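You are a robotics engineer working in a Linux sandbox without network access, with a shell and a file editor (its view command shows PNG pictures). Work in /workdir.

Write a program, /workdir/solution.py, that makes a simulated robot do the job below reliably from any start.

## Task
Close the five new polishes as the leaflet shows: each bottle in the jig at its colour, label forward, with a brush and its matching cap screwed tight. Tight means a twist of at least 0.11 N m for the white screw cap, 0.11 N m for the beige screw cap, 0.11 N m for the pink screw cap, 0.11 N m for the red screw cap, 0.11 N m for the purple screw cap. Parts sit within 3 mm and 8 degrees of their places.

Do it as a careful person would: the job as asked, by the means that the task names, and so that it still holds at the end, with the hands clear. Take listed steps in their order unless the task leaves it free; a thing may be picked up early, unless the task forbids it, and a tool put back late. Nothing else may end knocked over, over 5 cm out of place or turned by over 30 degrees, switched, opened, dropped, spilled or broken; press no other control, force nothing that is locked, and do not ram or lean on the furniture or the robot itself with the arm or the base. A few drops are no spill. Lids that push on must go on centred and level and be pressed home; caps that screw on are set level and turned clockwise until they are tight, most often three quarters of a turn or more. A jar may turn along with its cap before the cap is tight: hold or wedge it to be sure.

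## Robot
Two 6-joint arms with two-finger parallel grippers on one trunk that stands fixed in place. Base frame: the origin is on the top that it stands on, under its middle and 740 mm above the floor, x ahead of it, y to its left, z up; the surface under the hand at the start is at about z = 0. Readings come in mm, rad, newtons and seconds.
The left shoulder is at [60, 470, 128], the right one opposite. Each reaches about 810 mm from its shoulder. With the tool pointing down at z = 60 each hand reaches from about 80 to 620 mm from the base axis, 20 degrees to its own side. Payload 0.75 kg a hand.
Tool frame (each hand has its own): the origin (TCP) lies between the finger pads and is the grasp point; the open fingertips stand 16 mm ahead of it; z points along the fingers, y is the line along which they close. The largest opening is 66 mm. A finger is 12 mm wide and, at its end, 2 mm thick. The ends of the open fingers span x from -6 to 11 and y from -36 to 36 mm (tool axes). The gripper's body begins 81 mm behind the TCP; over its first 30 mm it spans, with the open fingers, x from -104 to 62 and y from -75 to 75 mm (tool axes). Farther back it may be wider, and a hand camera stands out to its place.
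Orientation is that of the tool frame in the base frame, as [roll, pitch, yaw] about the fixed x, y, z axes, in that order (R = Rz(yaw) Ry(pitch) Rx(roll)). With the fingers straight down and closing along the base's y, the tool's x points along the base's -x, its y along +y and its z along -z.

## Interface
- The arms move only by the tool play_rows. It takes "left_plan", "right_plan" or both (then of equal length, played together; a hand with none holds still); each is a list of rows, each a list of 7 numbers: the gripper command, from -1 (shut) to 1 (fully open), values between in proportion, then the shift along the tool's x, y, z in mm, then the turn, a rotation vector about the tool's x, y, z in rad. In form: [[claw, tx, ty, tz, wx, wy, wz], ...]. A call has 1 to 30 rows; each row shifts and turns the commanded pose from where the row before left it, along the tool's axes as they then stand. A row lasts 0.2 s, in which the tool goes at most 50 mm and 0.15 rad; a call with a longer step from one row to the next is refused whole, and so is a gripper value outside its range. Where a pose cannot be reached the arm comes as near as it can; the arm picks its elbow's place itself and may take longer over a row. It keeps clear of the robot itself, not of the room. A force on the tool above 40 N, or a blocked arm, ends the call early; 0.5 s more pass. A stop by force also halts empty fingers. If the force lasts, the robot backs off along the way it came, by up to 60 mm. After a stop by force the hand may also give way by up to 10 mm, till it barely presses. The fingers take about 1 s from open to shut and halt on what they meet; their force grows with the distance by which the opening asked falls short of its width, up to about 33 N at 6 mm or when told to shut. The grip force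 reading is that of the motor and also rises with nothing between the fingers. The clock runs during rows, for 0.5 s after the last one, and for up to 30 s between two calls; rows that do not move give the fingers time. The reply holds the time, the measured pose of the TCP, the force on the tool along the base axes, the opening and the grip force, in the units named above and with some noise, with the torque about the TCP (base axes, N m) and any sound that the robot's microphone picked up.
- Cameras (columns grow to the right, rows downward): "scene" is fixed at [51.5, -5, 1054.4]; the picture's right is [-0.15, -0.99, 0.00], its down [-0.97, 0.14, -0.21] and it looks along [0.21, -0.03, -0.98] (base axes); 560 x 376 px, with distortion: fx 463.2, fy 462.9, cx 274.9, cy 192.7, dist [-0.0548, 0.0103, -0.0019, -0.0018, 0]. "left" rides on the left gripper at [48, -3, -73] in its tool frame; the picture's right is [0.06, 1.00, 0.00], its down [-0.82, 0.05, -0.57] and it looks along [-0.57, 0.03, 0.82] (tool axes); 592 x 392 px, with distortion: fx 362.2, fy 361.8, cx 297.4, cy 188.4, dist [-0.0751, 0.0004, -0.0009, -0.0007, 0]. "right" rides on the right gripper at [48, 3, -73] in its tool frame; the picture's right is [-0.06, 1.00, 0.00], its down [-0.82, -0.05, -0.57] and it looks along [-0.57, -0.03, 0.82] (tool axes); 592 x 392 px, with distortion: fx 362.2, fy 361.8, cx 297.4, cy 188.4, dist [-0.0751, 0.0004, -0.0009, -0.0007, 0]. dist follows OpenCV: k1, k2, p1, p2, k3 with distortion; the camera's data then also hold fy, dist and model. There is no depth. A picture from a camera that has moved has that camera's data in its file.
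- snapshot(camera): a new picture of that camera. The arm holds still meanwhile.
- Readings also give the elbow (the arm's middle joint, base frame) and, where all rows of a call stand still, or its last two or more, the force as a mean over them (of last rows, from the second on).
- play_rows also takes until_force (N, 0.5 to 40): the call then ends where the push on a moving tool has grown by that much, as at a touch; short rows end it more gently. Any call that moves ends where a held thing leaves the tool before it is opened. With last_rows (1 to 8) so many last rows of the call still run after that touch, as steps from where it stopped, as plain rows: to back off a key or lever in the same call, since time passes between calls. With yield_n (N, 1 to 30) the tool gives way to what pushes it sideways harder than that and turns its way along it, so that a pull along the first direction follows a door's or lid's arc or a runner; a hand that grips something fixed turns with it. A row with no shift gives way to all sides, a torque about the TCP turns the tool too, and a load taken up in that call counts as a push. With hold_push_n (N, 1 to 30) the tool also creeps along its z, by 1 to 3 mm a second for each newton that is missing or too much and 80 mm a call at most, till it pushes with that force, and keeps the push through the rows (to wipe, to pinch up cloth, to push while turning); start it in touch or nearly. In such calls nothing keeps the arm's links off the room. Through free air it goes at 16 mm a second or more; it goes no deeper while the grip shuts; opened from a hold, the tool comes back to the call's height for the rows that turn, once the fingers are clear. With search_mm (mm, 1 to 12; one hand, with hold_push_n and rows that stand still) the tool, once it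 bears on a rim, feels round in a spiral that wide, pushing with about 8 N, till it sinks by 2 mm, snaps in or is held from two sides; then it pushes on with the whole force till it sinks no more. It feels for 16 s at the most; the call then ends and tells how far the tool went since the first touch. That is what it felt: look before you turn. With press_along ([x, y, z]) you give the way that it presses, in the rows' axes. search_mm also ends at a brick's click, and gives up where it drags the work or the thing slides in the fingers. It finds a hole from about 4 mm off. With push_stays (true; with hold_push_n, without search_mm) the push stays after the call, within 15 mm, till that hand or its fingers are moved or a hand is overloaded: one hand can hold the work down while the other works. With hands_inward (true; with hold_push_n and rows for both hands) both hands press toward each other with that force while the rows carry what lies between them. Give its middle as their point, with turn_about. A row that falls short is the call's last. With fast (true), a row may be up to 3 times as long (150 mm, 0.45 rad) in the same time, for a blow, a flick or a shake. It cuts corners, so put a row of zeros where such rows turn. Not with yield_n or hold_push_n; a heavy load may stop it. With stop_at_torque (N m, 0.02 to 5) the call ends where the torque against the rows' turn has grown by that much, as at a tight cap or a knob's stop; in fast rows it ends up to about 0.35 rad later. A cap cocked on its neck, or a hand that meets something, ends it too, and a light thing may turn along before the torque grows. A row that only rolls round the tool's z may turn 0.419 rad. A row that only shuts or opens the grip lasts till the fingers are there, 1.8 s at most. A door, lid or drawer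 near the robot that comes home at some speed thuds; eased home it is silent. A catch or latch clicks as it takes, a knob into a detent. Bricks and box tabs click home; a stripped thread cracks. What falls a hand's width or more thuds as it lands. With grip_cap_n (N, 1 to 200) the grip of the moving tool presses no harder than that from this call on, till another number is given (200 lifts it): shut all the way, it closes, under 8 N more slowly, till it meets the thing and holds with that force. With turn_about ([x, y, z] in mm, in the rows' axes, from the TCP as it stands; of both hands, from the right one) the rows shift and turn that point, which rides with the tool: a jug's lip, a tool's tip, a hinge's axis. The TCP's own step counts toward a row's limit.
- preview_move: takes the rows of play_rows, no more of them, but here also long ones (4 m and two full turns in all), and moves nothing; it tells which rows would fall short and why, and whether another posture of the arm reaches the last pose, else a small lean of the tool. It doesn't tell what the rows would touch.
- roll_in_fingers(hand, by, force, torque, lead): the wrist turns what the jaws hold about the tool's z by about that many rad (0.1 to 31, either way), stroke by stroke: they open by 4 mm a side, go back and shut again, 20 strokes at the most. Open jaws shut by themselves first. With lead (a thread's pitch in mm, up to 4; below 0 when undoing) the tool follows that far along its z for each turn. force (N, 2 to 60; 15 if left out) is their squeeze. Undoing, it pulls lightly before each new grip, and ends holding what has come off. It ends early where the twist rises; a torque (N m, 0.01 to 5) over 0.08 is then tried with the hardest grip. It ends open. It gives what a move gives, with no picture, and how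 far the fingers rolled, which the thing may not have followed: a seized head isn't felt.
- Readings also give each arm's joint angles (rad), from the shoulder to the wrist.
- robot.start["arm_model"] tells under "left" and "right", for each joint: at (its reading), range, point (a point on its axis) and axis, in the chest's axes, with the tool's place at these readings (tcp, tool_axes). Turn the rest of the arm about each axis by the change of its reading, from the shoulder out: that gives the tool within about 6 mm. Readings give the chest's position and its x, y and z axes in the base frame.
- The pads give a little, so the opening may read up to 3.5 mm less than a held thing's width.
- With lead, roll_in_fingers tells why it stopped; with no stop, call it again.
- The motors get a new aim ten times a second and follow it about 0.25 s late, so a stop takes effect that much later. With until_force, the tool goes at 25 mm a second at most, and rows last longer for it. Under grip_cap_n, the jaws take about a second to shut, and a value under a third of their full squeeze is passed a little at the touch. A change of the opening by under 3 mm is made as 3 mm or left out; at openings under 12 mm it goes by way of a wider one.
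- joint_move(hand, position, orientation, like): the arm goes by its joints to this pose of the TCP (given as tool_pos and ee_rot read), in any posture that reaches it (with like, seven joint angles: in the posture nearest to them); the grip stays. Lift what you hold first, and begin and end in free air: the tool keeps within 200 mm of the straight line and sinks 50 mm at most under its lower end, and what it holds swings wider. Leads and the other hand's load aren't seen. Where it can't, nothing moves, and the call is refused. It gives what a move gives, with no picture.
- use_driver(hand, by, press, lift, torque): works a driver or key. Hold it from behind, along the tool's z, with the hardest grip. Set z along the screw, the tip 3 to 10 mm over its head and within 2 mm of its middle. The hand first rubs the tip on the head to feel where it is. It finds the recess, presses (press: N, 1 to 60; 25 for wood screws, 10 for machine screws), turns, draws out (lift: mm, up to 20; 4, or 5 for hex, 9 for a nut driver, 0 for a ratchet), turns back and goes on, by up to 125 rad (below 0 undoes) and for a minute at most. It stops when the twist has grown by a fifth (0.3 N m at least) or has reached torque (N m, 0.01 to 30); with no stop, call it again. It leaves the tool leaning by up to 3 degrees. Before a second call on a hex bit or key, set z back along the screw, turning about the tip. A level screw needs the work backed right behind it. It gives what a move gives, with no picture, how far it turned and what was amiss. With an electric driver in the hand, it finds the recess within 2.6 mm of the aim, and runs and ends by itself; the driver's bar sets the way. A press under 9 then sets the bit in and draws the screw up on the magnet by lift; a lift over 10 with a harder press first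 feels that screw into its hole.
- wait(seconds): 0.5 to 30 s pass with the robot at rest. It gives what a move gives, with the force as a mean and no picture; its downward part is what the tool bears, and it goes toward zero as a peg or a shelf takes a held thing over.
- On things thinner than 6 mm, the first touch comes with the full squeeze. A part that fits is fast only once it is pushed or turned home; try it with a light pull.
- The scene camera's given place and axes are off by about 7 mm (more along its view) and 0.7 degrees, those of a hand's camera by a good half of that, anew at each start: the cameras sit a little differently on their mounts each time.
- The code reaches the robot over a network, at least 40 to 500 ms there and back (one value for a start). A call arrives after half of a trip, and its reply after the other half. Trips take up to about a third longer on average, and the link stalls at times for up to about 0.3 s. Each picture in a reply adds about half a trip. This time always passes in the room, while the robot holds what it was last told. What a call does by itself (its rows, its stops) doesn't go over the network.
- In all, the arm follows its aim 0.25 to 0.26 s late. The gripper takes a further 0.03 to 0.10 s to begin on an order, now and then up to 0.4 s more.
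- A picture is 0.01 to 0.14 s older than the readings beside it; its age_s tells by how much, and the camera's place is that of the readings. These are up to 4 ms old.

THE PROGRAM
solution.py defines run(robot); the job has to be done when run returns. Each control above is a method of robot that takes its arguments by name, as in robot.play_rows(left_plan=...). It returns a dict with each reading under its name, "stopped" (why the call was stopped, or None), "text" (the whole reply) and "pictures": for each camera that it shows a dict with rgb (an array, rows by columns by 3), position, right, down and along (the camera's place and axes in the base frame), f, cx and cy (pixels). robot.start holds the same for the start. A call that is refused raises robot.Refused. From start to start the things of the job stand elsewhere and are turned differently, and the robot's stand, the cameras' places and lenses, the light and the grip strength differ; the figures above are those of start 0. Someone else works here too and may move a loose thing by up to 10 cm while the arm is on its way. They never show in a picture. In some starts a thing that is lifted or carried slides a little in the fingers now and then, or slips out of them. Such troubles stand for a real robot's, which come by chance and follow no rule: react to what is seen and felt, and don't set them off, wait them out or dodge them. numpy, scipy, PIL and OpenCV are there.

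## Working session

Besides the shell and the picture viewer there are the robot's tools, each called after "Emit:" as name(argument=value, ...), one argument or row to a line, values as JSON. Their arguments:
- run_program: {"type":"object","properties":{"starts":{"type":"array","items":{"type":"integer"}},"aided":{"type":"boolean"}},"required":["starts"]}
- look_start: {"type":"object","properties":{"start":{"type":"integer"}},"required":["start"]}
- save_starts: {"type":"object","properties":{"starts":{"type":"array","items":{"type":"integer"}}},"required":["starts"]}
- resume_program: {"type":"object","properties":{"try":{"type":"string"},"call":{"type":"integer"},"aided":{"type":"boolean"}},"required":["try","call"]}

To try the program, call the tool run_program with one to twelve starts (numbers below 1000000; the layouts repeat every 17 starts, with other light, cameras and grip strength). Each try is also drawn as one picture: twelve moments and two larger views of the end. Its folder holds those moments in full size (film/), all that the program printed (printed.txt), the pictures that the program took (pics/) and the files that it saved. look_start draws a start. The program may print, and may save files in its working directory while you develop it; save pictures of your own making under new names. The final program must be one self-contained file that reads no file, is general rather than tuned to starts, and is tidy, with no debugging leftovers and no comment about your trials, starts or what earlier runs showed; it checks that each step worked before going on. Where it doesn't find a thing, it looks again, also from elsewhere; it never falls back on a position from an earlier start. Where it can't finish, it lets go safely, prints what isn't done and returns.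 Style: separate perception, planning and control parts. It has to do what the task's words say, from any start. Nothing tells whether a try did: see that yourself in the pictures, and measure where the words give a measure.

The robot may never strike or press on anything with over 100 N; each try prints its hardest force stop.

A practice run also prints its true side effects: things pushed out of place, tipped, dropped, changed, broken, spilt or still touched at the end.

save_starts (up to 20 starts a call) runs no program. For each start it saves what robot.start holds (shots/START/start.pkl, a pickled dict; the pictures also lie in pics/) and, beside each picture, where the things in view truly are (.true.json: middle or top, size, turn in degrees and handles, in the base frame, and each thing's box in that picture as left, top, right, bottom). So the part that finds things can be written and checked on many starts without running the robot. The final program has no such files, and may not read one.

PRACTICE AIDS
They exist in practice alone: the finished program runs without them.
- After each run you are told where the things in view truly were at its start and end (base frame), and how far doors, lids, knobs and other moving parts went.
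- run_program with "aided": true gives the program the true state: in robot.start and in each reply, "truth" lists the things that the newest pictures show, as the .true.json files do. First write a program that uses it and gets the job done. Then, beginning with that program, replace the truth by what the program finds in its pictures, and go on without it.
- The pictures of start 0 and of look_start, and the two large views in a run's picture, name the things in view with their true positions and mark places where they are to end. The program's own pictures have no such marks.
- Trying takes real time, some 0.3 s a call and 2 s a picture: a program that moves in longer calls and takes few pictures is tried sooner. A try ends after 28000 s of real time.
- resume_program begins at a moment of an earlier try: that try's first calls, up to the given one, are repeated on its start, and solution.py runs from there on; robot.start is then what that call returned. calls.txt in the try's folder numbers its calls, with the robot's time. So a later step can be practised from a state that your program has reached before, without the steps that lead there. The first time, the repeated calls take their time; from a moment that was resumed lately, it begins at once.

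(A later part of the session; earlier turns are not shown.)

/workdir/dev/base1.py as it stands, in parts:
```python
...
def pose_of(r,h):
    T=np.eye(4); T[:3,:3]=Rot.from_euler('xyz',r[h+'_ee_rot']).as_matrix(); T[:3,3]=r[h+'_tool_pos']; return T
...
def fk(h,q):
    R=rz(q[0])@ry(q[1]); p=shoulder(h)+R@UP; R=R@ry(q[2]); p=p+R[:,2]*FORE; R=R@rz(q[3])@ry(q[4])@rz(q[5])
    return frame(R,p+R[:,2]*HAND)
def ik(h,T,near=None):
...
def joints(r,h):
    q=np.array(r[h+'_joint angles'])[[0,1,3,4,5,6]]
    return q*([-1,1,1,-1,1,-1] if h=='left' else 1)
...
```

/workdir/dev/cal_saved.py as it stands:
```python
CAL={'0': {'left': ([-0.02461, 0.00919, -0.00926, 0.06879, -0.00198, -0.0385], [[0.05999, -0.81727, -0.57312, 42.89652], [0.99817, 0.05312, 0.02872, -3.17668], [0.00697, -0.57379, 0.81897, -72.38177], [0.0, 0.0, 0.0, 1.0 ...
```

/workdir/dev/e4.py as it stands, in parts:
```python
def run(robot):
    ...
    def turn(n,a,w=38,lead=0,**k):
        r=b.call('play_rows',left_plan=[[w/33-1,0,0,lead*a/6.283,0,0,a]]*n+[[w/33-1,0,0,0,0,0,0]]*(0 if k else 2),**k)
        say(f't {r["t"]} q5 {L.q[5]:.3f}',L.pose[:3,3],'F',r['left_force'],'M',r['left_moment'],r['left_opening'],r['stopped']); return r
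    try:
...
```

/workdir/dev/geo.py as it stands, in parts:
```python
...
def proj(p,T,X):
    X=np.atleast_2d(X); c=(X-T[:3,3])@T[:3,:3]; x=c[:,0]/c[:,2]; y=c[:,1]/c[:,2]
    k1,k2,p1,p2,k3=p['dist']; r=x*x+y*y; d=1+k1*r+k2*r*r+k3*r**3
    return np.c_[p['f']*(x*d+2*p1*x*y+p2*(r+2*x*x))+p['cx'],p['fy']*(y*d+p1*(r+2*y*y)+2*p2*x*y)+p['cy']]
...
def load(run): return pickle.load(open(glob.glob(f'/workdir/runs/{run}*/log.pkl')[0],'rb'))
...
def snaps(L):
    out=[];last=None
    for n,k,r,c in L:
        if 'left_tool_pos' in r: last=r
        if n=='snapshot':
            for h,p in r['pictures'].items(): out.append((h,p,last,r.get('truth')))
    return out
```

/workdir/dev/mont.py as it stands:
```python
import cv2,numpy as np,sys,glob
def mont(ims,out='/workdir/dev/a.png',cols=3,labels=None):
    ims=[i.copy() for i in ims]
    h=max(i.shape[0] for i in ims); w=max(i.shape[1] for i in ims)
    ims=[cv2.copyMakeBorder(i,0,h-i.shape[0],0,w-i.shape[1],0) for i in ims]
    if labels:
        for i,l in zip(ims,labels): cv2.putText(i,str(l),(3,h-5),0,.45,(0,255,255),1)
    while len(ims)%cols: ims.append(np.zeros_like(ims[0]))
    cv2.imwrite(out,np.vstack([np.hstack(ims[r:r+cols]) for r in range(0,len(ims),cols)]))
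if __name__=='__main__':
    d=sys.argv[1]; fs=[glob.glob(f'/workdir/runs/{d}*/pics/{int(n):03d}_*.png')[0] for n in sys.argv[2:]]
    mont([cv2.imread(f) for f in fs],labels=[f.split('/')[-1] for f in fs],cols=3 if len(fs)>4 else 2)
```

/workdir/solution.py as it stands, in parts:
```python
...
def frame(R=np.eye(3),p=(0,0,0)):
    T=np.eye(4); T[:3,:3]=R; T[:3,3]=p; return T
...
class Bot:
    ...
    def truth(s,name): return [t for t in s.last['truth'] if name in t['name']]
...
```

```bash
cd /workdir/dev; cat > t11.py <<'E'
from geo import *
from base1 import *
from cal_saved import CAL
from mont import mont
L=load('011'); ims=[]
def pose(r,h):
    q=ik(h,pose_of(r,h)); q=joints(r,h) if q is None else q
    return fk(h,q+CAL['0'][h][0])
for h,p,r,t in snaps(L):
    C=pose(r,'right')@np.array(CAL['0']['right'][1]); T=np.linalg.inv(pose(r,'left'))@C
    side=abs(T[1,3])>abs(T[0,3]); near=np.linalg.norm(T[:3,3])<300
    s=3 if near else 1.6; z0,z1=(-150,30) if near else (-310,30); w=90 if near else 170
    us=np.arange(-w,w,1/s); zs=np.arange(z0,z1,1/s); U,Z=np.meshgrid(us,zs)
    X=np.c_[U.ravel(),0*U.ravel()+np.sign(T[1,3])*r['left_opening']/2,Z.ravel()] if side else np.c_[0*U.ravel(),U.ravel(),Z.ravel()]
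    uv=proj(p,T,X).reshape(*U.shape,2).astype(np.float32); im=cv2.remap(p['rgb'][...,::-1].copy(),uv[...,0],uv[...,1],cv2.INTER_CUBIC)
    im=(255*(im/255.)**.55).astype(np.uint8); g=20 if near else 50
    for u in range(-200,201,g): cv2.line(im,(int((u+w)*s),0),(int((u+w)*s),999),(0,200,0) if u else (0,0,255),1); cv2.putText(im,str(u),(int((u+w)*s)+2,10),0,.35,(255,0,0))
    for z in range(-300,31,g): cv2.line(im,(0,int((z-z0)*s)),(999,int((z-z0)*s)),(0,200,0) if z else (0,0,255),1); cv2.putText(im,str(z),(2,int((z-z0)*s)-2),0,.35,(255,0,0))
    print(T[:3,3],side); ims.append(im)
mont(ims[:6],cols=3); mont(ims[6:],out='b.png')
E
python3 t11.py
```

```text
[   3.49 -274.87  -37.77] True
[   3.25 -274.77  -37.46] True
[-273.51   -3.05  -34.77] False
[-273.38   -2.45  -33.72] False
[   1.16 -385.26 -134.27] True
[-386.34   -6.04 -138.06] False
[-383.89   -2.14  105.79] False
[   1.69 -383.59  102.47] True
```

View /workdir/dev/a.png

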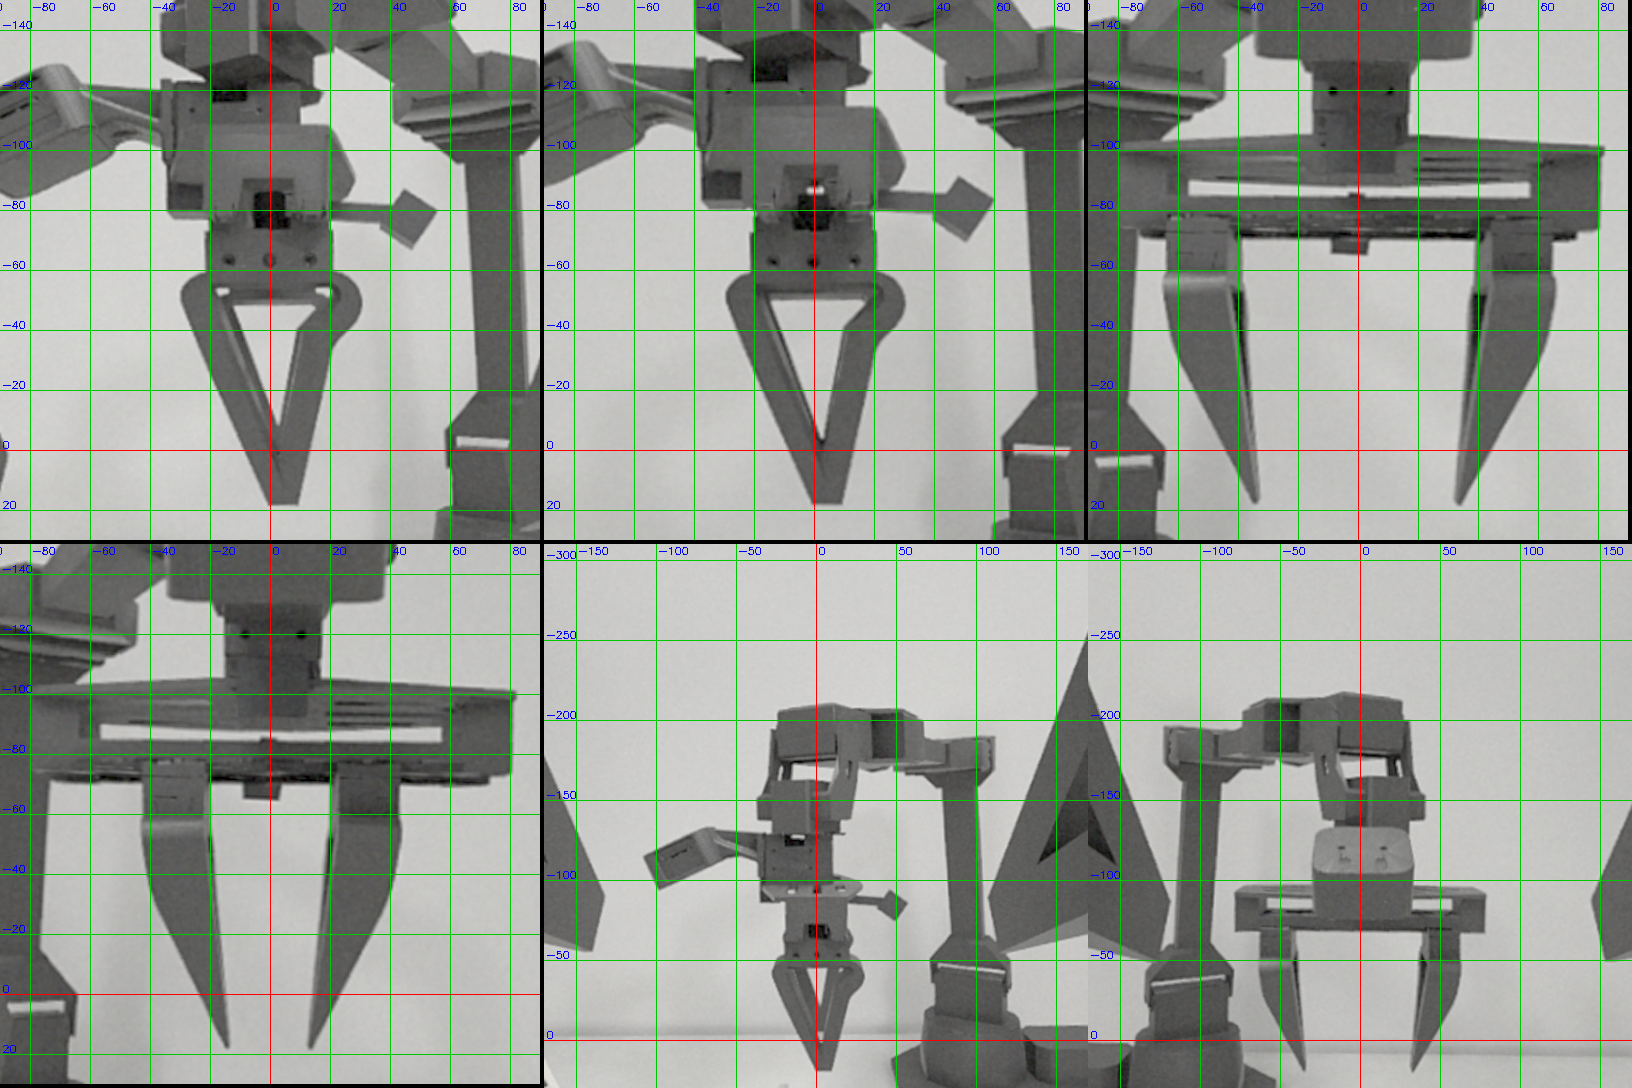

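```bash
cd /workdir/dev; cat > t12.py <<'E'
from geo import *
from base1 import *
from cal_saved import CAL
from mont import mont
L=load('005'); S=[s for s in snaps(L) if s[0]!='scene']
mont([cv2.resize(s[1]['rgb'][...,::-1],None,fx=.45,fy=.45,interpolation=cv2.INTER_AREA) for s in S],cols=6,labels=list(range(len(S))))
E
python3 t12.py; cat t7.py
```

```text
from base1 import *
from eng import *
from scipy.optimize import least_squares
CAL={}
O=pickle.load(open('jigfits.pkl','rb'))
def chain(h,q):
    R=np.eye(3); p=shoulder(h).astype(float); F=[]
    for i,(f,ax) in enumerate(((rz,2),(ry,1),(ry,1),(rz,2),(ry,1),(rz,2))):
        F.append((p.copy(),R[:,ax].copy())); R=R@f(q[i])
        if i==1: p=p+R@UP
        if i==2: p=p+R[:,2]*FORE
    return F,frame(R,p+R[:,2]*HAND)
def grav(h,q):
    F,T=chain(h,q); M=[(.8,(F[1][0]+F[2][0])*.5,1),(.7,(F[2][0]+F[4][0])*.5,2),(.8,T[:3,3]-T[:3,2]*110,5)]
    return np.array([sum(np.cross((c-p)/1000,[0,0,-9.81*m])@a for m,c,k in M if k>=i) for i,(p,a) in enumerate(F)])
for run in('004_start0','004_start5','004_start9'):
  for h in('left','right'):
    D=[o for o in O if o['run']==run and o['h']==h]
    M=np.linalg.inv(pose_of(D[0]['last'],h))@D[0]['cam']
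    for o in D: o['q']=ik(h,o['cam']@np.linalg.inv(M)); o['true']=o['TJ']@np.linalg.inv(o['T'])@o['cam']
    D=[o for o in D if o['q'] is not None]
    for o in D: o['g']=grav(h,o['q'])
    def pred(x,o): 
        return nudge(fk(h,o['q']+x[:6]+x[12:18]*o['g']),np.r_[x[18:21],0,0,0])@frame(Rot.from_rotvec(x[21:24]).as_matrix(),[0,0,0])@M@frame(Rot.from_rotvec(x[9:12]).as_matrix(),x[6:9])
    def res(x,sg,raw=False):
        E=np.array([gap(pred(x,o)@np.linalg.inv(o['true'])@o['TJ']@frame(p=[0,0,24]),o['TJ']@frame(p=[0,0,24])) for o in D])
        if raw: return E*[1,1,1,57.3,57.3,57.3]
        return np.r_[(E/[.5,.5,.7,.004,.004,.003]).ravel(),x/sg]
    print(run,h,'raw',np.sqrt((res(np.zeros(24),1,True)**2).mean(0)))
    for name,sg in ():
        x=least_squares(res,np.zeros(24),args=(sg,),x_scale=sg,loss='soft_l1').x
        print('  ',name,np.sqrt((res(x,sg,True)**2).mean(0)),'dq',x[:6]*57.3,'cam',x[6:9],x[9:12]*57.3,*(('k',x[12:18]*57.3) if name!='joints+cam' else ()),*(('base',x[18:21],x[21:]*57.3) if 'base' in name else ()))
    sg=np.r_[[.05]*6,[4]*3,[.01]*3,[1e-7]*6,[1e-5]*3,[1e-7]*3]
    x=least_squares(res,np.zeros(24),args=(sg,),x_scale=sg,loss='soft_l1').x
    CAL.setdefault(run[9:],{})[h]=(x[:6].round(5).tolist(),(M@frame(Rot.from_rotvec(x[9:12]).as_matrix(),x[6:9])).round(5).tolist())
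open('cal_saved.py','w').write('CAL='+repr(CAL)+'\n')
```

View /workdir/dev/a.png

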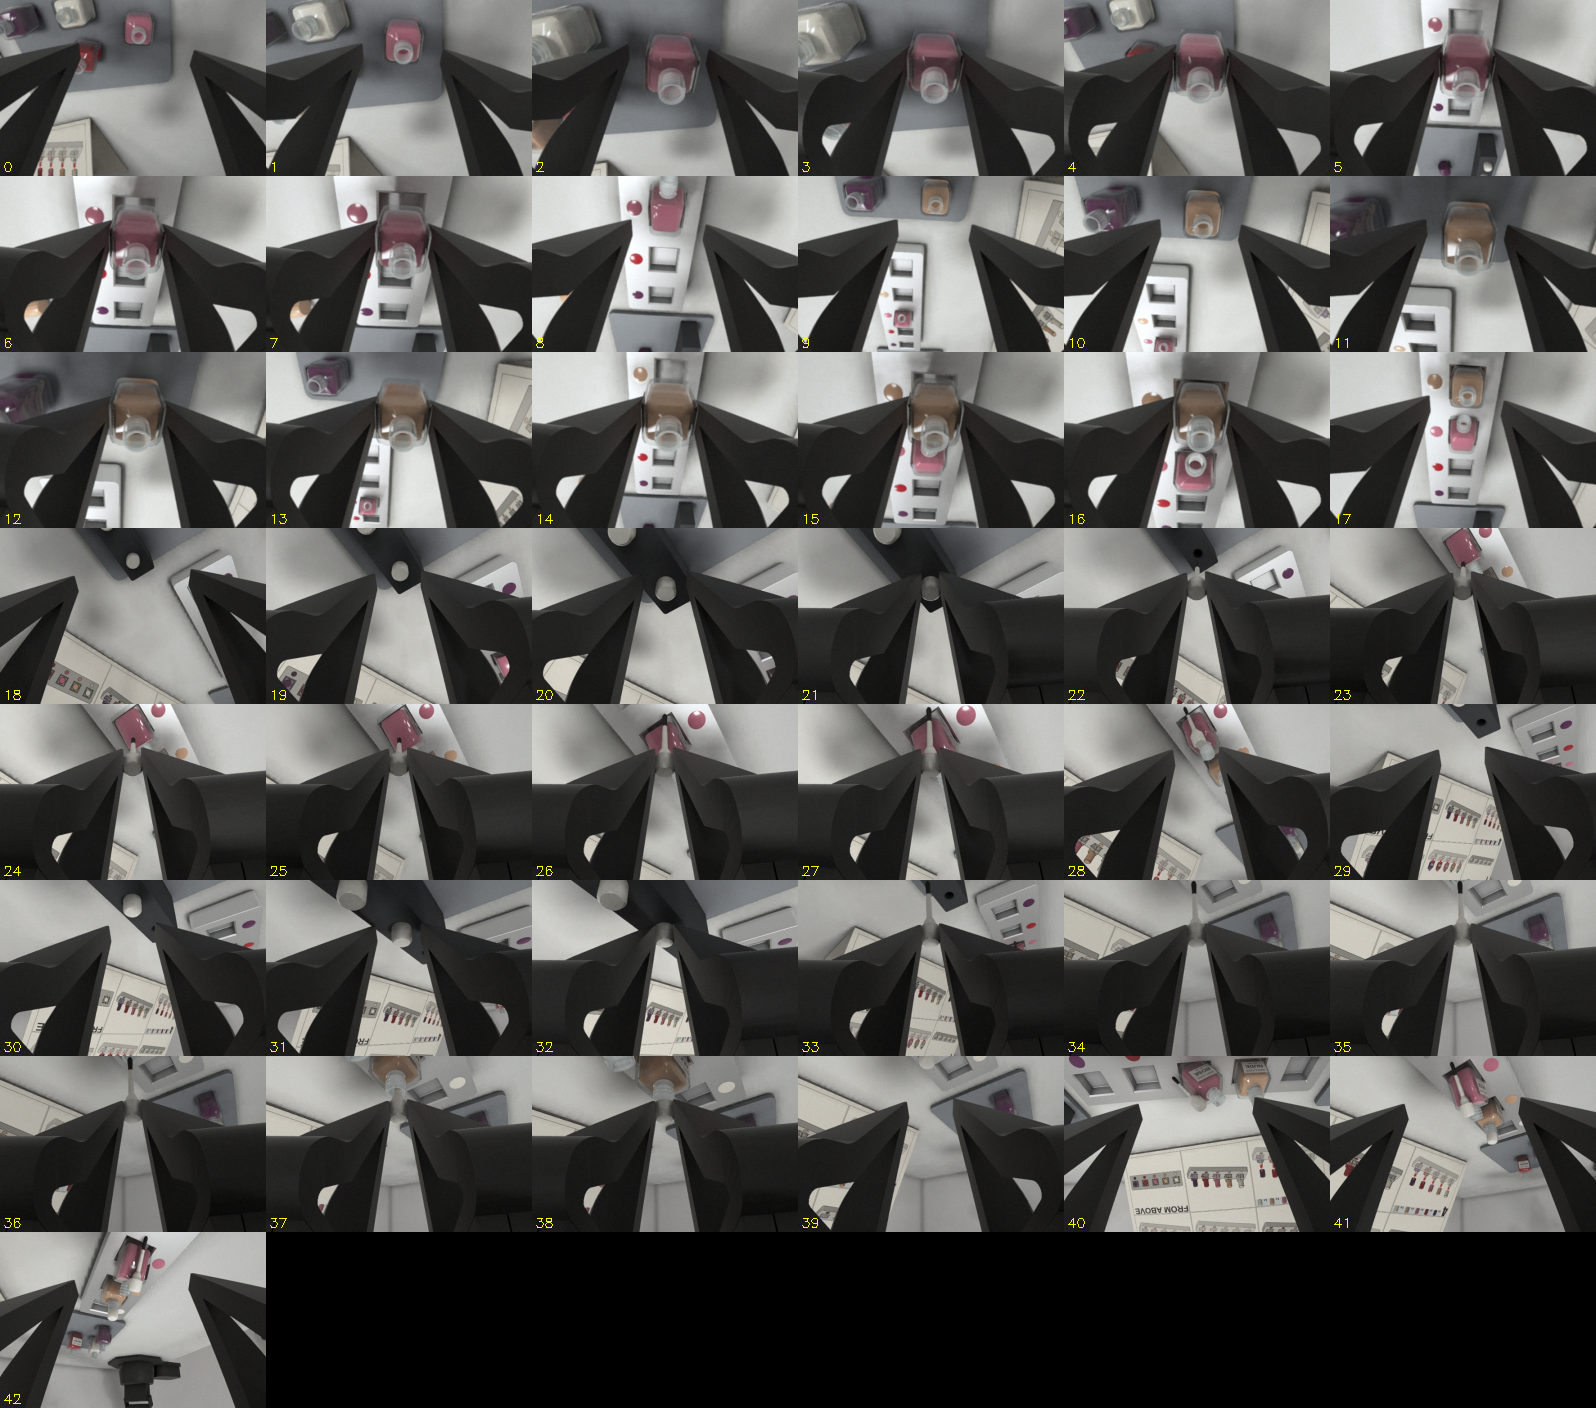

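```bash
mkdir -p /workdir/dev/src && cd /workdir/dev/src && cat > a_geometry.py <<'E'
"""Close five nail polishes: bottles into the jig, brushes into the bottles, caps on and tight.

Lengths are in mm, angles in rad unless a name or a docstring says degrees. A pose is a 4 x 4 matrix.
"""
import itertools
from dataclasses import dataclass, field

import cv2
import numpy as np
from scipy.optimize import least_squares, linear_sum_assignment
from scipy.spatial.transform import Rotation

# ======================================================================================================================
# Geometry and kinematics
# ======================================================================================================================

X, Y, Z = range(3)
UP = np.array([0.0, 0.0, 1.0])
HANDS = ("left", "right")
SHOULDER = {"left": np.array([60.0, 470.0, 128.0]), "right": np.array([60.0, -470.0, 128.0])}
UPPER_ARM, FOREARM, WRIST_TO_TCP = np.array([59.55, 0.0, 300.0]), 300.0, 199.8
JOINT_RANGE = np.array([[-2.6, 2.6], [-1.2, 1.2], [0.3, 2.9], [-2.2, 2.2], [0.3, 2.17], [-3.0, 3.0]])


def shift(x=0.0, y=0.0, z=0.0):
    """Pose(s) that only translate."""
    offset = np.stack(np.broadcast_arrays(x, y, z), -1)
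    pose = np.tile(np.eye(4), offset.shape[:-1] + (1, 1))
    pose[..., :3, 3] = offset
    return pose


def turn(axis, angle):
    """Pose(s) that only rotate about one axis."""
    pose = np.tile(np.eye(4), np.shape(angle) + (1, 1))
    i, j = (axis + 1) % 3, (axis + 2) % 3
    pose[..., i, i] = pose[..., j, j] = np.cos(angle)
    pose[..., j, i] = np.sin(angle)
    pose[..., i, j] = -np.sin(angle)
    return pose


def make_pose(axes, position):
    pose = shift(*np.moveaxis(np.asarray(position, float), -1, 0))
    pose[..., :3, :3] = axes
    return pose


def inverse(pose):
    return np.linalg.inv(pose)


def apply(pose, points):
    """Points (m, 3) carried by pose(s) (..., 4, 4)."""
    return np.atleast_2d(points) @ np.swapaxes(pose[..., :3, :3], -1, -2) + pose[..., None, :3, 3]


def nudge(pose, step):
    """The pose moved by step[:3] and turned about its own origin by the rotation vector step[3:]."""
    return make_pose(Rotation.from_rotvec(step[3:]).as_matrix() @ pose[:3, :3], pose[:3, 3] + step[:3])


def gap(pose, origin):
    """The step that nudges origin onto pose."""
    spin = Rotation.from_matrix(pose[..., :3, :3] @ np.swapaxes(origin[..., :3, :3], -1, -2)).as_rotvec()
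    return np.concatenate([pose[..., :3, 3] - origin[..., :3, 3], spin], -1)


def unit(vector):
    return vector / (np.linalg.norm(vector, axis=-1, keepdims=True) + 1e-9)


def bearing(vector):
    return np.arctan2(vector[..., Y], vector[..., X])


def grid(*axes):
    """All combinations of the given values, one flat array for each argument."""
    return [a.ravel() for a in np.meshgrid(*axes, indexing="ij")]


def attitude(heading, lean):
    """A tool that points down, its camera facing the heading, its fingers leaning that way by lean."""
    return turn(Z, heading) @ turn(Y, np.pi - np.asarray(lean))


def forward(hand, q):
    """Poses of the elbow and of the tool at joint angles (..., 6)."""
    elbow = shift(*SHOULDER[hand]) @ turn(Z, q[..., 0]) @ turn(Y, q[..., 1]) @ shift(*UPPER_ARM) @ turn(Y, q[..., 2])
    wrist = elbow @ shift(z=FOREARM) @ turn(Z, q[..., 3]) @ turn(Y, q[..., 4]) @ turn(Z, q[..., 5])
    return elbow, wrist @ shift(z=WRIST_TO_TCP)


def backward(hand, tool):
    """Joint angles for tool pose(s), elbow up; not a number where the pose is too far."""
    wrist = tool[..., :3, 3] - WRIST_TO_TCP * tool[..., :3, Z] - SHOULDER[hand]
    upper, crank = np.linalg.norm(UPPER_ARM), np.arctan2(UPPER_ARM[X], UPPER_ARM[Z])
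    cosine = ((wrist ** 2).sum(-1) - upper ** 2 - FOREARM ** 2) / (2 * upper * FOREARM)
    bend = np.arccos(np.where(np.abs(cosine) < 1, cosine, np.nan))
    q0, q2 = bearing(wrist), bend + crank
    q1 = (np.arctan2(np.hypot(wrist[..., X], wrist[..., Y]), wrist[..., Z]) - crank
          - np.arctan2(FOREARM * np.sin(bend), upper + FOREARM * np.cos(bend)))
    rest = turn(Y, -q1 - q2) @ turn(Z, -q0) @ tool
    return np.stack([q0, q1, q2, bearing(rest[..., Z]), np.arccos(np.clip(rest[..., Z, Z], -1, 1)),
                     np.arctan2(rest[..., Z, Y], -rest[..., Z, X])], -1)


def joint_room(q):
    """How far the angles stay inside their ranges; negative when they do not."""
    return np.nan_to_num(np.minimum(q - JOINT_RANGE[:, 0], JOINT_RANGE[:, 1] - q).min(-1), nan=-1.0)


class ArmModel:
    """Where an arm and its camera truly are at given motor readings, by errors that calibration finds."""

    # Expected size of: six joint offsets, sag of shoulder and elbow, shift and turn of the camera on its mount.
    SPREAD = np.array([0.03] * 6 + [0.01] * 2 + [3.5] * 3 + [0.007] * 3)

    def __init__(self, hand, mount):
        self.hand, self.mount = hand, mount
        self.errors = np.zeros(len(self.SPREAD))

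    def offsets(self, q):
        fore = np.sin(q[..., 1] + q[..., 2])
        offsets = np.zeros_like(q) + self.errors[:6]
        offsets[..., 1] += self.errors[6] * (1.3 * np.sin(q[..., 1]) + fore)
        offsets[..., 2] += self.errors[7] * fore
        return offsets

    def tool(self, q):
        return forward(self.hand, q + self.offsets(q))[1]

    def joints(self, tool):
        q = backward(self.hand, tool)
        return q - self.offsets(q - self.offsets(q))

    @property
    def lens(self):
        """The camera's pose in the tool frame."""
        return nudge(self.mount, self.errors[8:])

    def camera(self, q):
        return self.tool(q) @ self.lens
E
cat > d_space.py <<'E'


# ======================================================================================================================
# Planning: room to move
# ======================================================================================================================

def spheres(radius, xs, ys, zs):
    return np.column_stack(grid(xs, ys, zs, [radius]))


def finger_points(opening, side, step=5.0):
    """Points along the four long edges of one finger, in the tool frame, section by section."""
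    zs = np.r_[np.arange(FINGER[0, 0], -10, -step), np.arange(-10, FINGER[-1, 0] - 1, -2 * step)]
    x0, x1, inner, outer = (np.interp(-zs, -FINGER[:, 0], FINGER[:, i]) for i in range(1, 5))
    return np.stack([np.c_[x, side * (opening / 2 + y), zs] for x in (x0, x1) for y in (inner, outer)], 1)


def hand_spheres(opening):
    """The gripper as spheres (x, y, z, radius) in the tool frame; the bulky parts carry a safety margin."""
    edges = np.vstack([finger_points(opening, side) for side in (-1, 1)])
    fingers = np.vstack([edges.reshape(-1, 3), ((edges[:, :2] + edges[:, 2:]) / 2).reshape(-1, 3)])
    return np.vstack([
        np.c_[fingers, np.clip(-0.06 * fingers[:, Z], 0, 3)],
        spheres(19, [-19, 13], np.linspace(-62, 62, 7), [-87]),                # rail
        spheres(14, [32, 48], [0], [-78]),                                     # camera
        spheres(16, [-96], [-14, 14], [-104, -118]),                           # box on the back of the hand
        spheres(18, [-74, -50], [-12, 12], [-120]),
        spheres(48, [0], [0], [-140, -170, -200])])                            # wrist


def box(pose, size, centre=(0, 0, 0), rounding=0.0):
    """An obstacle: a box about a centre in the frame pose, its upright edges rounded."""
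    return inverse(pose @ shift(*centre)), np.array(size) / 2 - [rounding, rounding, 0], rounding


def column(x, y, radius, height):
    return box(shift(x, y), (2 * radius, 2 * radius, 2 * height), rounding=radius)


def distance(points, obstacle):
    to_box, half, rounding = obstacle
    excess = np.abs(points @ to_box[:3, :3].T + to_box[:3, 3]) - half
    flat = np.hypot(np.maximum(excess[..., X], 0), np.maximum(excess[..., Y], 0))
    flat += np.minimum(np.maximum(excess[..., X], excess[..., Y]), 0) - rounding
    height = excess[..., Z]
    return np.hypot(np.maximum(flat, 0), np.maximum(height, 0)) + np.minimum(np.maximum(flat, height), 0)


def clearance(hand, tools, body, obstacles, enough=20.0):
    """For each tool pose, the least distance of the body's spheres and the forearm from table and obstacles.

    It is negative for a pose that the arm cannot take.
    """
    q = backward(hand, tools)
    result = np.full(len(tools), -99.0)
    reached = joint_room(q) > 0
    if reached.any():
        forearm = spheres(42, [0], [0], np.linspace(0, FOREARM - 40, 6))
        points = np.concatenate([apply(tools[reached], body[:, :3]),
                                 apply(forward(hand, q[reached])[0], forearm[:, :3])], 1)
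        radii = np.r_[body[:, 3], forearm[:, 3]]
        room = np.minimum((points[..., Z] - radii).min(1), enough)
        middle = points.mean(0)
        scatter = np.linalg.norm(points - middle, axis=2).max(0) + radii
        for obstacle in obstacles:
            near = distance(middle, obstacle) < scatter + enough
            if near.any():
                room = np.minimum(room, (distance(points[:, near], obstacle) - radii[near]).min(1))
        result[reached] = room
    return result


def line(start, goal, step):
    """Poses after start on the straight way to goal."""
    change = gap(goal, start)
    count = int(max(1, np.ceil(np.linalg.norm(change[:3]) / step), np.ceil(np.linalg.norm(change[3:]) / 0.1)))
    return np.array([nudge(start, change * (i + 1) / count) for i in range(count)])


def sweep(hand, start, goal, step):
    """Poses after start on the way to goal along which every joint turns evenly."""
    a, b = backward(hand, start), backward(hand, goal)
    if np.isnan(a + b).any():
        return goal[None]
    fine = forward(hand, np.linspace(a, b, 21))[1]
    change = gap(fine[1:], fine[:-1])
    pace = np.maximum(np.linalg.norm(change[:, :3], axis=1) / step, np.linalg.norm(change[:, 3:], axis=1) / 0.12)
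    return forward(hand, np.linspace(a, b, int(np.ceil(20 * pace.max() + 1e-6)) + 1)[1:])[1]


def route(hand, start, goal, body, obstacles, step=35.0):
    """A free way between two tool poses, as low and direct as it can be; None if there is none."""
    def lifted(pose, height, inward):
        back = inward * unit((SHOULDER[hand] - pose[:3, 3]) * [1, 1, 0])
        return shift(*back[:2], max(0.0, height - pose[Z, 3])) @ pose

    needed = min(10.0, clearance(hand, np.array([start, goal]), body, obstacles).min() - 1)
    for inward, height in itertools.product((0, 50, 120), (0, 110, 140, 170, 210, 260)):
        def way(pace):
            first, second = lifted(start, height, inward), lifted(goal, height, inward)
            legs = [line(start, first, pace), sweep(hand, first, second, pace), line(second, goal, pace)]
            ends = [start, first, second]
            return np.concatenate([leg for leg, end in zip(legs, ends) if not np.allclose(leg[-1], end)] or legs[:1])

        if clearance(hand, way(10.0), body, obstacles).min() > max(needed, -20):
            return way(step)
    return None


def viewpoints(model, target, headings, leans, ranges, row=-0.12):
    """Tool poses from which the camera sees the target from a distance, a little above the picture's middle."""
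    heading, lean, far = grid(headings, leans, ranges)
    seen = apply(model.lens, far[:, None] * unit(np.array([0, row, 1.0])))
    return shift(*target) @ attitude(heading, lean) @ shift(*-seen.T)
E
cat > b_shapes0.py <<'E'
# A finger's sections from its tip back: z, least and greatest x, inner and outer face's distance from the gap.
FINGER = np.array([[16.5, -2, 8.5, 0, 2], [0, -9, 12, 2, 9], [-20, -17, 16, 4.5, 19], [-35, -24, 20, 6, 26],
                   [-50, -30, 29, 7, 30], [-60, -26, 25, 7, 30], [-70, -22, 21, 7, 30]])
E
cat > f_arm.py <<'E'


# ======================================================================================================================
# Control: one arm
# ======================================================================================================================

class Setback(Exception):
    """A step did not go as planned; the job looks again and tries anew."""


class Arm:
    """Moves one hand to true poses, making up for the play in its joints."""

    SLACK = np.array([0.0022, 0.010, 0.006, 0.002, 0.002, 0.002])    # how far a joint trails its aim
    STIR = np.array([0.001, 0.004, 0.0025, 0.003, 0.004, 0.004])     # smaller steps are not worth a reversal

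    def __init__(self, robot, hand):
        self.robot, self.hand, self.reply = robot, hand, robot.start
        self.model = ArmModel(hand, inverse(self.read_pose()) @ camera_pose(robot.start["pictures"][hand]))
        self.aim = self.q
        self.width = self.opening

    def read_pose(self):
        axes = Rotation.from_euler("xyz", self.reply[self.hand + "_ee_rot"]).as_matrix()
        return make_pose(axes, self.reply[self.hand + "_tool_pos"])

    @property
    def q(self):
        return backward(self.hand, self.read_pose())

    @property
    def pose(self):
        return self.model.tool(self.q)

    @property
    def opening(self):
        return self.reply[self.hand + "_opening"]

    def play(self, steps, rest=0, **options):
        """Play rows (shift and turn in the tool's axes) and some still ones; return why they stopped, if they did."""
        claw = float(np.clip(self.width / 33 - 1, -1, 1))
        rows = [[claw, *map(float, step)] for step in list(steps) + [np.zeros(6)] * rest]
        for first in range(0, len(rows), 30):
            self.reply = self.robot.play_rows(**{self.hand + "_plan": rows[first:first + 30]}, **options)
            if self.reply["stopped"]:
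                self.aim = self.q
                break
        return self.reply["stopped"]

    def follow(self, path, rest=1, free=True):
        """Go through true tool poses. In free air, whatever error is left is taken for an offset of the joints."""
        before = self.q
        lag = self.aim - before
        aims = [self.aim]
        for q in self.model.joints(np.asarray(path)):
            if np.isnan(q).any():
                raise Setback("a pose is out of reach")
            moves = np.abs(q - before) > self.STIR
            lag = np.where(moves, np.sign(q - before) * self.SLACK, lag)
            before = np.where(moves, q, before)
            aims.append(q + lag)
        self.command(aims, rest)
        if free:
            self.aim = self.q + np.clip(self.aim - self.q, -self.SLACK, self.SLACK)

    def command(self, aims, rest):
        poses = forward(self.hand, np.array(aims))[1]
        steps = gap(inverse(poses[:-1]) @ poses[1:], np.eye(4))
        parts = np.ceil(np.maximum(np.linalg.norm(steps[:, :3], axis=1) / 49, np.linalg.norm(steps[:, 3:], axis=1) / 0.148))
        if parts.max() > 1:
            finer = [np.linspace(a, b, int(max(n, 1)) + 1)[1:] for a, b, n in zip(aims, aims[1:], parts)]
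            return self.command([aims[0], *np.vstack(finer)], rest)
        self.aim = aims[-1]
        stopped = self.play(steps, rest)
        if stopped:
            raise Setback(f"the {self.hand} arm was stopped: {stopped}")

    def jaws(self, width):
        self.width = width
        self.play([], rest=3)
E
cat > ../devlog.py <<'E'


import pickle as _pk, time as _tm
_LOG=[]; _OUT=open('out.txt','w')
np.set_printoptions(precision=2,suppress=True,linewidth=200)
def say(*a): print(f'[{len(_LOG)}]',*a,file=_OUT,flush=True)
class _Spy:
    def __init__(s,r): s.r=r; s.start=r.start; s.Refused=r.Refused; _LOG.append(('start',{},r.start))
    def __getattr__(s,n):
        f=getattr(s.r,n)
        def g(**k):
            r=f(**k); _LOG.append((n,k,r)); return r
        return g
_run=run
def run(robot):
    t=_tm.process_time()
    try: _run(_Spy(robot))
    finally:
        say('cpu',_tm.process_time()-t); _pk.dump(_LOG,open('log.pkl','wb'))
E
cat > ../e6.py <<'E'

def camera_pose(picture):
    left, _, right = np.linalg.svd(np.column_stack([picture["right"], picture["down"], picture["along"]]))
    return make_pose(left @ right, picture["position"])
def run(robot):
    A={h:Arm(robot,h) for h in HANDS}; rad=np.radians
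    fixed=[column(0,0,50,80),column(0,0,30,1000)]+[column(*SHOULDER[h][:2],115,90) for h in HANDS]
    leaf=box(shift(400,0,0)@turn(Y,rad(36)),(200,700,340),(100,0,170))
    low=box(shift(),(1000,1200,140))
    obs=fixed+[leaf,low]; body=hand_spheres(66); truth={}
    def go(a,T):
        p=route(a.hand,a.pose,T,body,obs,step=42)
        if p is None: say('no route',a.hand,T[:3,3]); return False
        a.follow(p,rest=2); return True
    def snap(a,tag):
        r=robot.snapshot(camera=a.hand if a else 'scene'); r['tag']=tag
        for t in r['truth']: truth[t['name']+(str(t['centre']) if 'brush' in t['name'] else '')]=t
    def look(a,target,heads,leans,ranges,tag):
        V=viewpoints(a.model,target,heads,rad(leans),ranges)
        ok=(clearance(a.hand,V,body,obs)>12)&(joint_room(backward(a.hand,V))>.08)
        if not ok.any(): say('no view',a.hand,tag,target); return
        if go(a,V[np.argmax(ok)]): snap(a,tag)
    def park(a): go(a,shift(270,SHOULDER[a.hand][1]*.95,220)@attitude(0,0))
    for h in HANDS: park(A[h])
    snap(None,'scene')
    for h,s in (('left',1),('right',-1)):
        a=A[h]
        for x,y in ((330,400),(330,240),(330,80),(110,80),(110,240),(200,390)):
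            t=np.array([x,s*y,0.]); out=bearing(t-SHOULDER[h])
            look(a,t,[out*.3,out],[-15,-5,5] if x>200 else [-30,-20,-10],[300],'survey')
        park(a)
    J=truth['capping jig']; TJ=shift(*J['centre'][:2])@turn(Z,rad(J['yaw']))
    say([k for k in truth if 'leaf' in k or 'board' in k])
    if 'polish batch leaflet' in truth:
        t=truth['polish batch leaflet']; say(t); obs[-2]=box(shift(*t['centre'][:2])@turn(Z,rad(t['yaw']+90))@shift(-96)@turn(Y,rad(36)),(200,440,340),(100,0,170))
    for h,s in (('left',1),('right',-1)):
        a=A[h]
        for x,dh,lean,rg in ((-70,-70,-15,200),(70,-70,15,240),(0,-35,25,200),(0,0,-25,300),(-70,0,0,190),(70,10,-10,190),(0,35,25,260),(70,70,-15,200),(-70,70,15,220),(0,130,0,220)):
            t=apply(TJ,[x,0,24])[0]; out=bearing(t-SHOULDER[h])
            look(a,t,out+s*rad([dh,dh*.6]),[lean,lean*.5,0,15,30],[rg,rg+40],'cal')
        if h=='left':
            c=np.mean([t['centre'] for k,t in truth.items() if 'bottle' in k and 'board' not in k],0)
            for hd in (-170,-80,10,100): look(a,c,[rad(hd),rad(hd+15),rad(hd-15)],[0,10,-10],[200,230],'bottles')
            for k in ('square white bottle','square purple bottle','square beige bottle'):
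                t=truth[k]; look(a,t['centre'],rad(t['yaw']+np.array([0,90,180,270])),[0],[150],'near')
        else:
            c=np.mean([t['centre'] for k,t in truth.items() if 'brush' in k],0)
            look(a,c+[0,0,20],[rad(20)],[0],[200],'rack')
            for k,t in list(truth.items()):
                if 'screw' in k: look(a,t['centre'],rad(t['yaw']+np.array([90,-90,0,180])),[-20,0],[170],'near')
        park(a)
    snap(None,'scene')
E
cd ..; cat src/a_geometry.py src/b_shapes0.py src/d_space.py src/f_arm.py e6.py devlog.py > ../solution.py; python3 - <<'E'
import sys; sys.path.insert(0,'/workdir'); import os; os.chdir('/tmp')
import solution as S, numpy as np, base1 as B
T=B.tool([300,100,60],20,30); print(S.backward('left',T),B.ik('left',T)); print(np.abs(S.shift(300,100,60)@S.attitude(np.radians(20),np.radians(30))-T).max(), len(S.hand_spheres(66)))
E
```

```text
Traceback (most recent call last):
  File "<stdin>", line 2, in <module>
ModuleNotFoundError: No module named 'base1'
```

```bash
cd /tmp; PYTHONPATH=/workdir:/workdir/dev python3 - <<'E'
import solution as S, numpy as np, base1 as B
T=B.tool([300,100,60],20,30); print(S.backward('left',T),B.ik('left',T)); print(np.abs(S.shift(300,100,60)@S.attitude(np.radians(20),np.radians(30))-T).max(), len(S.hand_spheres(66)))
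E
```

```text
Traceback (most recent call last):
  File "<stdin>", line 1, in <module>
  File "/workdir/solution.py", line 8, in <module>
    import cv2
ModuleNotFoundError: No module named 'cv2'
```

Emit:
run_program(
  starts=[0,15],
  aided=true,
)

```text
start 0: the program ran to its end; ended at 138 s after 84 calls; force stops 0; side effects: none; picture: runs/012_start0/film.png
truly, at the start (base frame, mm): capping jig middle [300.0, 0.0, 12.0], turned -90.0 degrees; square white bottle middle [274.0, 268.0, 34.0], turned -90.0 degrees; polish brush middle [353.0, -194.0, 38.0], turned -90.0 degrees; square beige bottle middle [346.0, 206.0, 34.0], turned -90.0 degrees; polish brush middle [353.0, -231.0, 38.0], turned -90.0 degrees; square pink bottle middle [299.0, 327.0, 34.0], turned -11.0 degrees; polish brush middle [353.0, -268.0, 38.0], turned -90.0 degrees; square red bottle middle [322.0, 264.0, 34.0], turned -15.0 degrees; polish brush middle [353.0, -305.0, 38.0], turned -90.0 degrees; square purple bottle middle [274.0, 206.0, 34.0], turned -90.0 degrees; polish brush middle [353.0, -342.0, 38.0], turned -90.0 degrees; white screw cap middle [167.0, -364.0, 11.0], turned 11.0 degrees; beige screw cap middle [185.0, -128.0, 11.0], turned 110.0 degrees; pink screw cap middle [354.0, -421.0, 11.0], turned 170.0 degrees; red screw cap middle [166.0, -220.0, 11.0], turned 17.0 degrees; purple screw cap middle [283.0, -280.0, 19.0], turned 10.0 degrees
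truly, at the end (base frame, mm): capping jig middle [300.0, 0.0, 12.0], turned -90.0 degrees; square white bottle middle [274.0, 268.0, 34.0], turned -90.0 degrees; polish brush middle [353.0, -194.0, 38.0], turned -90.0 degrees; square beige bottle middle [316.0, 201.0, 34.0], turned -89.0 degrees; polish brush middle [353.0, -231.0, 38.0], turned -90.0 degrees; square pink bottle middle [299.0, 327.0, 34.0], turned -11.0 degrees; polish brush middle [353.0, -268.0, 38.0], turned -90.0 degrees; square red bottle middle [322.0, 264.0, 34.0], turned -15.0 degrees; polish brush middle [353.0, -305.0, 38.0], turned -90.0 degrees; square purple bottle middle [274.0, 206.0, 34.0], turned -90.0 degrees; polish brush middle [353.0, -342.0, 38.0], turned -90.0 degrees; white screw cap middle [167.0, -364.0, 11.0], turned 11.0 degrees; beige screw cap middle [185.0, -128.0, 11.0], turned 110.0 degrees; pink screw cap middle [354.0, -421.0, 11.0], turned 170.0 degrees; red screw cap middle [166.0, -220.0, 11.0], turned 17.0 degrees; purple screw cap middle [283.0, -280.0, 19.0], turned 10.0 degrees

start 15: the program ran to its end; ended at 144 s after 85 calls; force stops 0; side effects: none; picture: runs/012_start15/film.png
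truly, at the start (base frame, mm): capping jig middle [235.0, 56.0, 12.0], turned -150.0 degrees; square white bottle middle [224.0, 318.0, 34.0], turned -90.0 degrees; polish brush middle [303.0, -144.0, 38.0], turned -90.0 degrees; square beige bottle middle [276.0, 257.0, 34.0], turned 152.0 degrees; polish brush middle [303.0, -181.0, 38.0], turned -90.0 degrees; square pink bottle middle [245.0, 379.0, 34.0], turned 145.0 degrees; polish brush middle [303.0, -218.0, 38.0], turned -90.0 degrees; square red bottle middle [296.0, 353.0, 34.0], turned 6.0 degrees; polish brush middle [303.0, -255.0, 38.0], turned -90.0 degrees; square purple bottle middle [224.0, 256.0, 34.0], turned -90.0 degrees; polish brush middle [303.0, -292.0, 38.0], turned -90.0 degrees; white screw cap middle [165.0, -235.0, 16.0], turned 155.0 degrees; beige screw cap middle [157.0, -100.0, 11.0], turned 149.0 degrees; red screw cap middle [271.0, -65.0, 11.0], turned -11.0 degrees; purple screw cap middle [254.0, -181.0, 19.0], turned -49.0 degrees; polish batch leaflet middle [502.0, -2.0, 133.0], turned -84.0 degrees
truly, at the end (base frame, mm): capping jig middle [235.0, 56.0, 12.0], turned -150.0 degrees; square white bottle middle [224.0, 318.0, 34.0], turned -90.0 degrees; polish brush middle [303.0, -144.0, 38.0], turned -90.0 degrees; square beige bottle middle [276.0, 257.0, 34.0], turned 152.0 degrees; polish brush middle [303.0, -181.0, 38.0], turned -90.0 degrees; square pink bottle middle [245.0, 379.0, 34.0], turned 145.0 degrees; polish brush middle [303.0, -218.0, 38.0], turned -90.0 degrees; square red bottle middle [296.0, 353.0, 34.0], turned 6.0 degrees; polish brush middle [303.0, -255.0, 38.0], turned -90.0 degrees; square purple bottle middle [224.0, 256.0, 34.0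], turned -90.0 degrees; polish brush middle [303.0, -292.0, 38.0], turned -90.0 degrees; white screw cap middle [165.0, -235.0, 16.0], turned 155.0 degrees; beige screw cap middle [157.0, -100.0, 11.0], turned 149.0 degrees; pink screw cap middle [90.0, -338.0, 11.0], turned -103.0 degrees; red screw cap middle [271.0, -65.0, 11.0], turned -11.0 degrees; purple screw cap middle [254.0, -181.0, 19.0], turned -49.0 degrees
```

```bash
cd /workdir/dev; echo $PYTHONPATH; cat ../runs/012_start*/out.txt; cat > t13.py <<'E'
import pickle,numpy as np,cv2
from mont import mont
L=pickle.load(open('../runs/012_start0/log.pkl','rb'))
for i,(n,k,r) in enumerate(L):
    if 'left_tool_pos' in r: last=r
    if n=='snapshot' and 40<i<62: print(i,r['tag'],last['t'],last['left_tool_pos'],last['left_force'],[t['centre'] for t in r['truth'] if 'beige bottle' in t['name']])
L=pickle.load(open('../runs/012_start15/log.pkl','rb'))
S=[(r['tag'],p) for n,k,r in L if n=='snapshot' for h,p in r['pictures'].items() if h!='scene']
mont([cv2.resize(p['rgb'][...,::-1],None,fx=.45,fy=.45,interpolation=cv2.INTER_AREA) for t,p in S],cols=7,labels=[f'{i} {t}' for i,(t,p) in enumerate(S)])
E
python3 t13.py
```

```text
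[30] []
[58] no view left near [274.0, 268.0, 34.0]
[58] no view left near [274.0, 206.0, 34.0]
[58] no view left near [316.0, 201.0, 34.0]
[81] no view right near [167.0, -364.0, 11.0]
[81] no view right near [185.0, -128.0, 11.0]
[81] no view right near [354.0, -421.0, 11.0]
[81] no view right near [166.0, -220.0, 11.0]
[85] cpu 0.690856436
[30] []
[59] no view left near [224.0, 318.0, 34.0]
[59] no view left near [224.0, 256.0, 34.0]
[59] no view left near [276.0, 257.0, 34.0]
[82] no view right near [165.0, -235.0, 16.0]
[82] no view right near [157.0, -100.0, 11.0]
[82] no view right near [90.0, -338.0, 11.0]
[82] no view right near [271.0, -65.0, 11.0]
[86] cpu 0.6569429280000001
41 cal 59.3 [274.9, -35.8, 113.2] [-3.1, 5.9, -0.9] [[346.0, 206.0, 34.0]]
43 cal 62.5 [180.2, 59.1, 129.0] [1.0, -8.4, 1.0] [[346.0, 206.0, 34.0]]
45 cal 65.3 [227.8, -78.2, 109.8] [-2.5, 13.3, -3.5] [[346.0, 206.0, 34.0]]
47 cal 67.8 [214.8, 50.3, 123.2] [1.4, -8.3, -0.3] [[346.0, 206.0, 34.0]]
49 cal 70.0 [249.4, -15.4, 145.3] [-4.0, 11.1, -2.8] [[346.0, 206.0, 34.0]]
51 bottles 77.0 [347.4, 265.0, 136.3] [6.1, -4.2, 0.9] [[346.0, 206.0, 34.0]]
53 bottles 81.4 [291.3, 302.8, 137.3] [3.6, -2.5, 0.2] [[346.0, 206.0, 34.0]]
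55 bottles 85.8 [255.3, 246.3, 135.5] [-3.1, 3.7, -2.6] [[346.0, 206.0, 34.0]]
57 bottles 90.1 [312.4, 207.4, 136.5] [-2.0, 2.1, -0.3] [[316.0, 201.0, 34.0]]
60 cal 99.9 [268.6, 447.3, 219.5] [3.3, -0.2, 0.7] [[316.0, 201.0, 34.0]]
```

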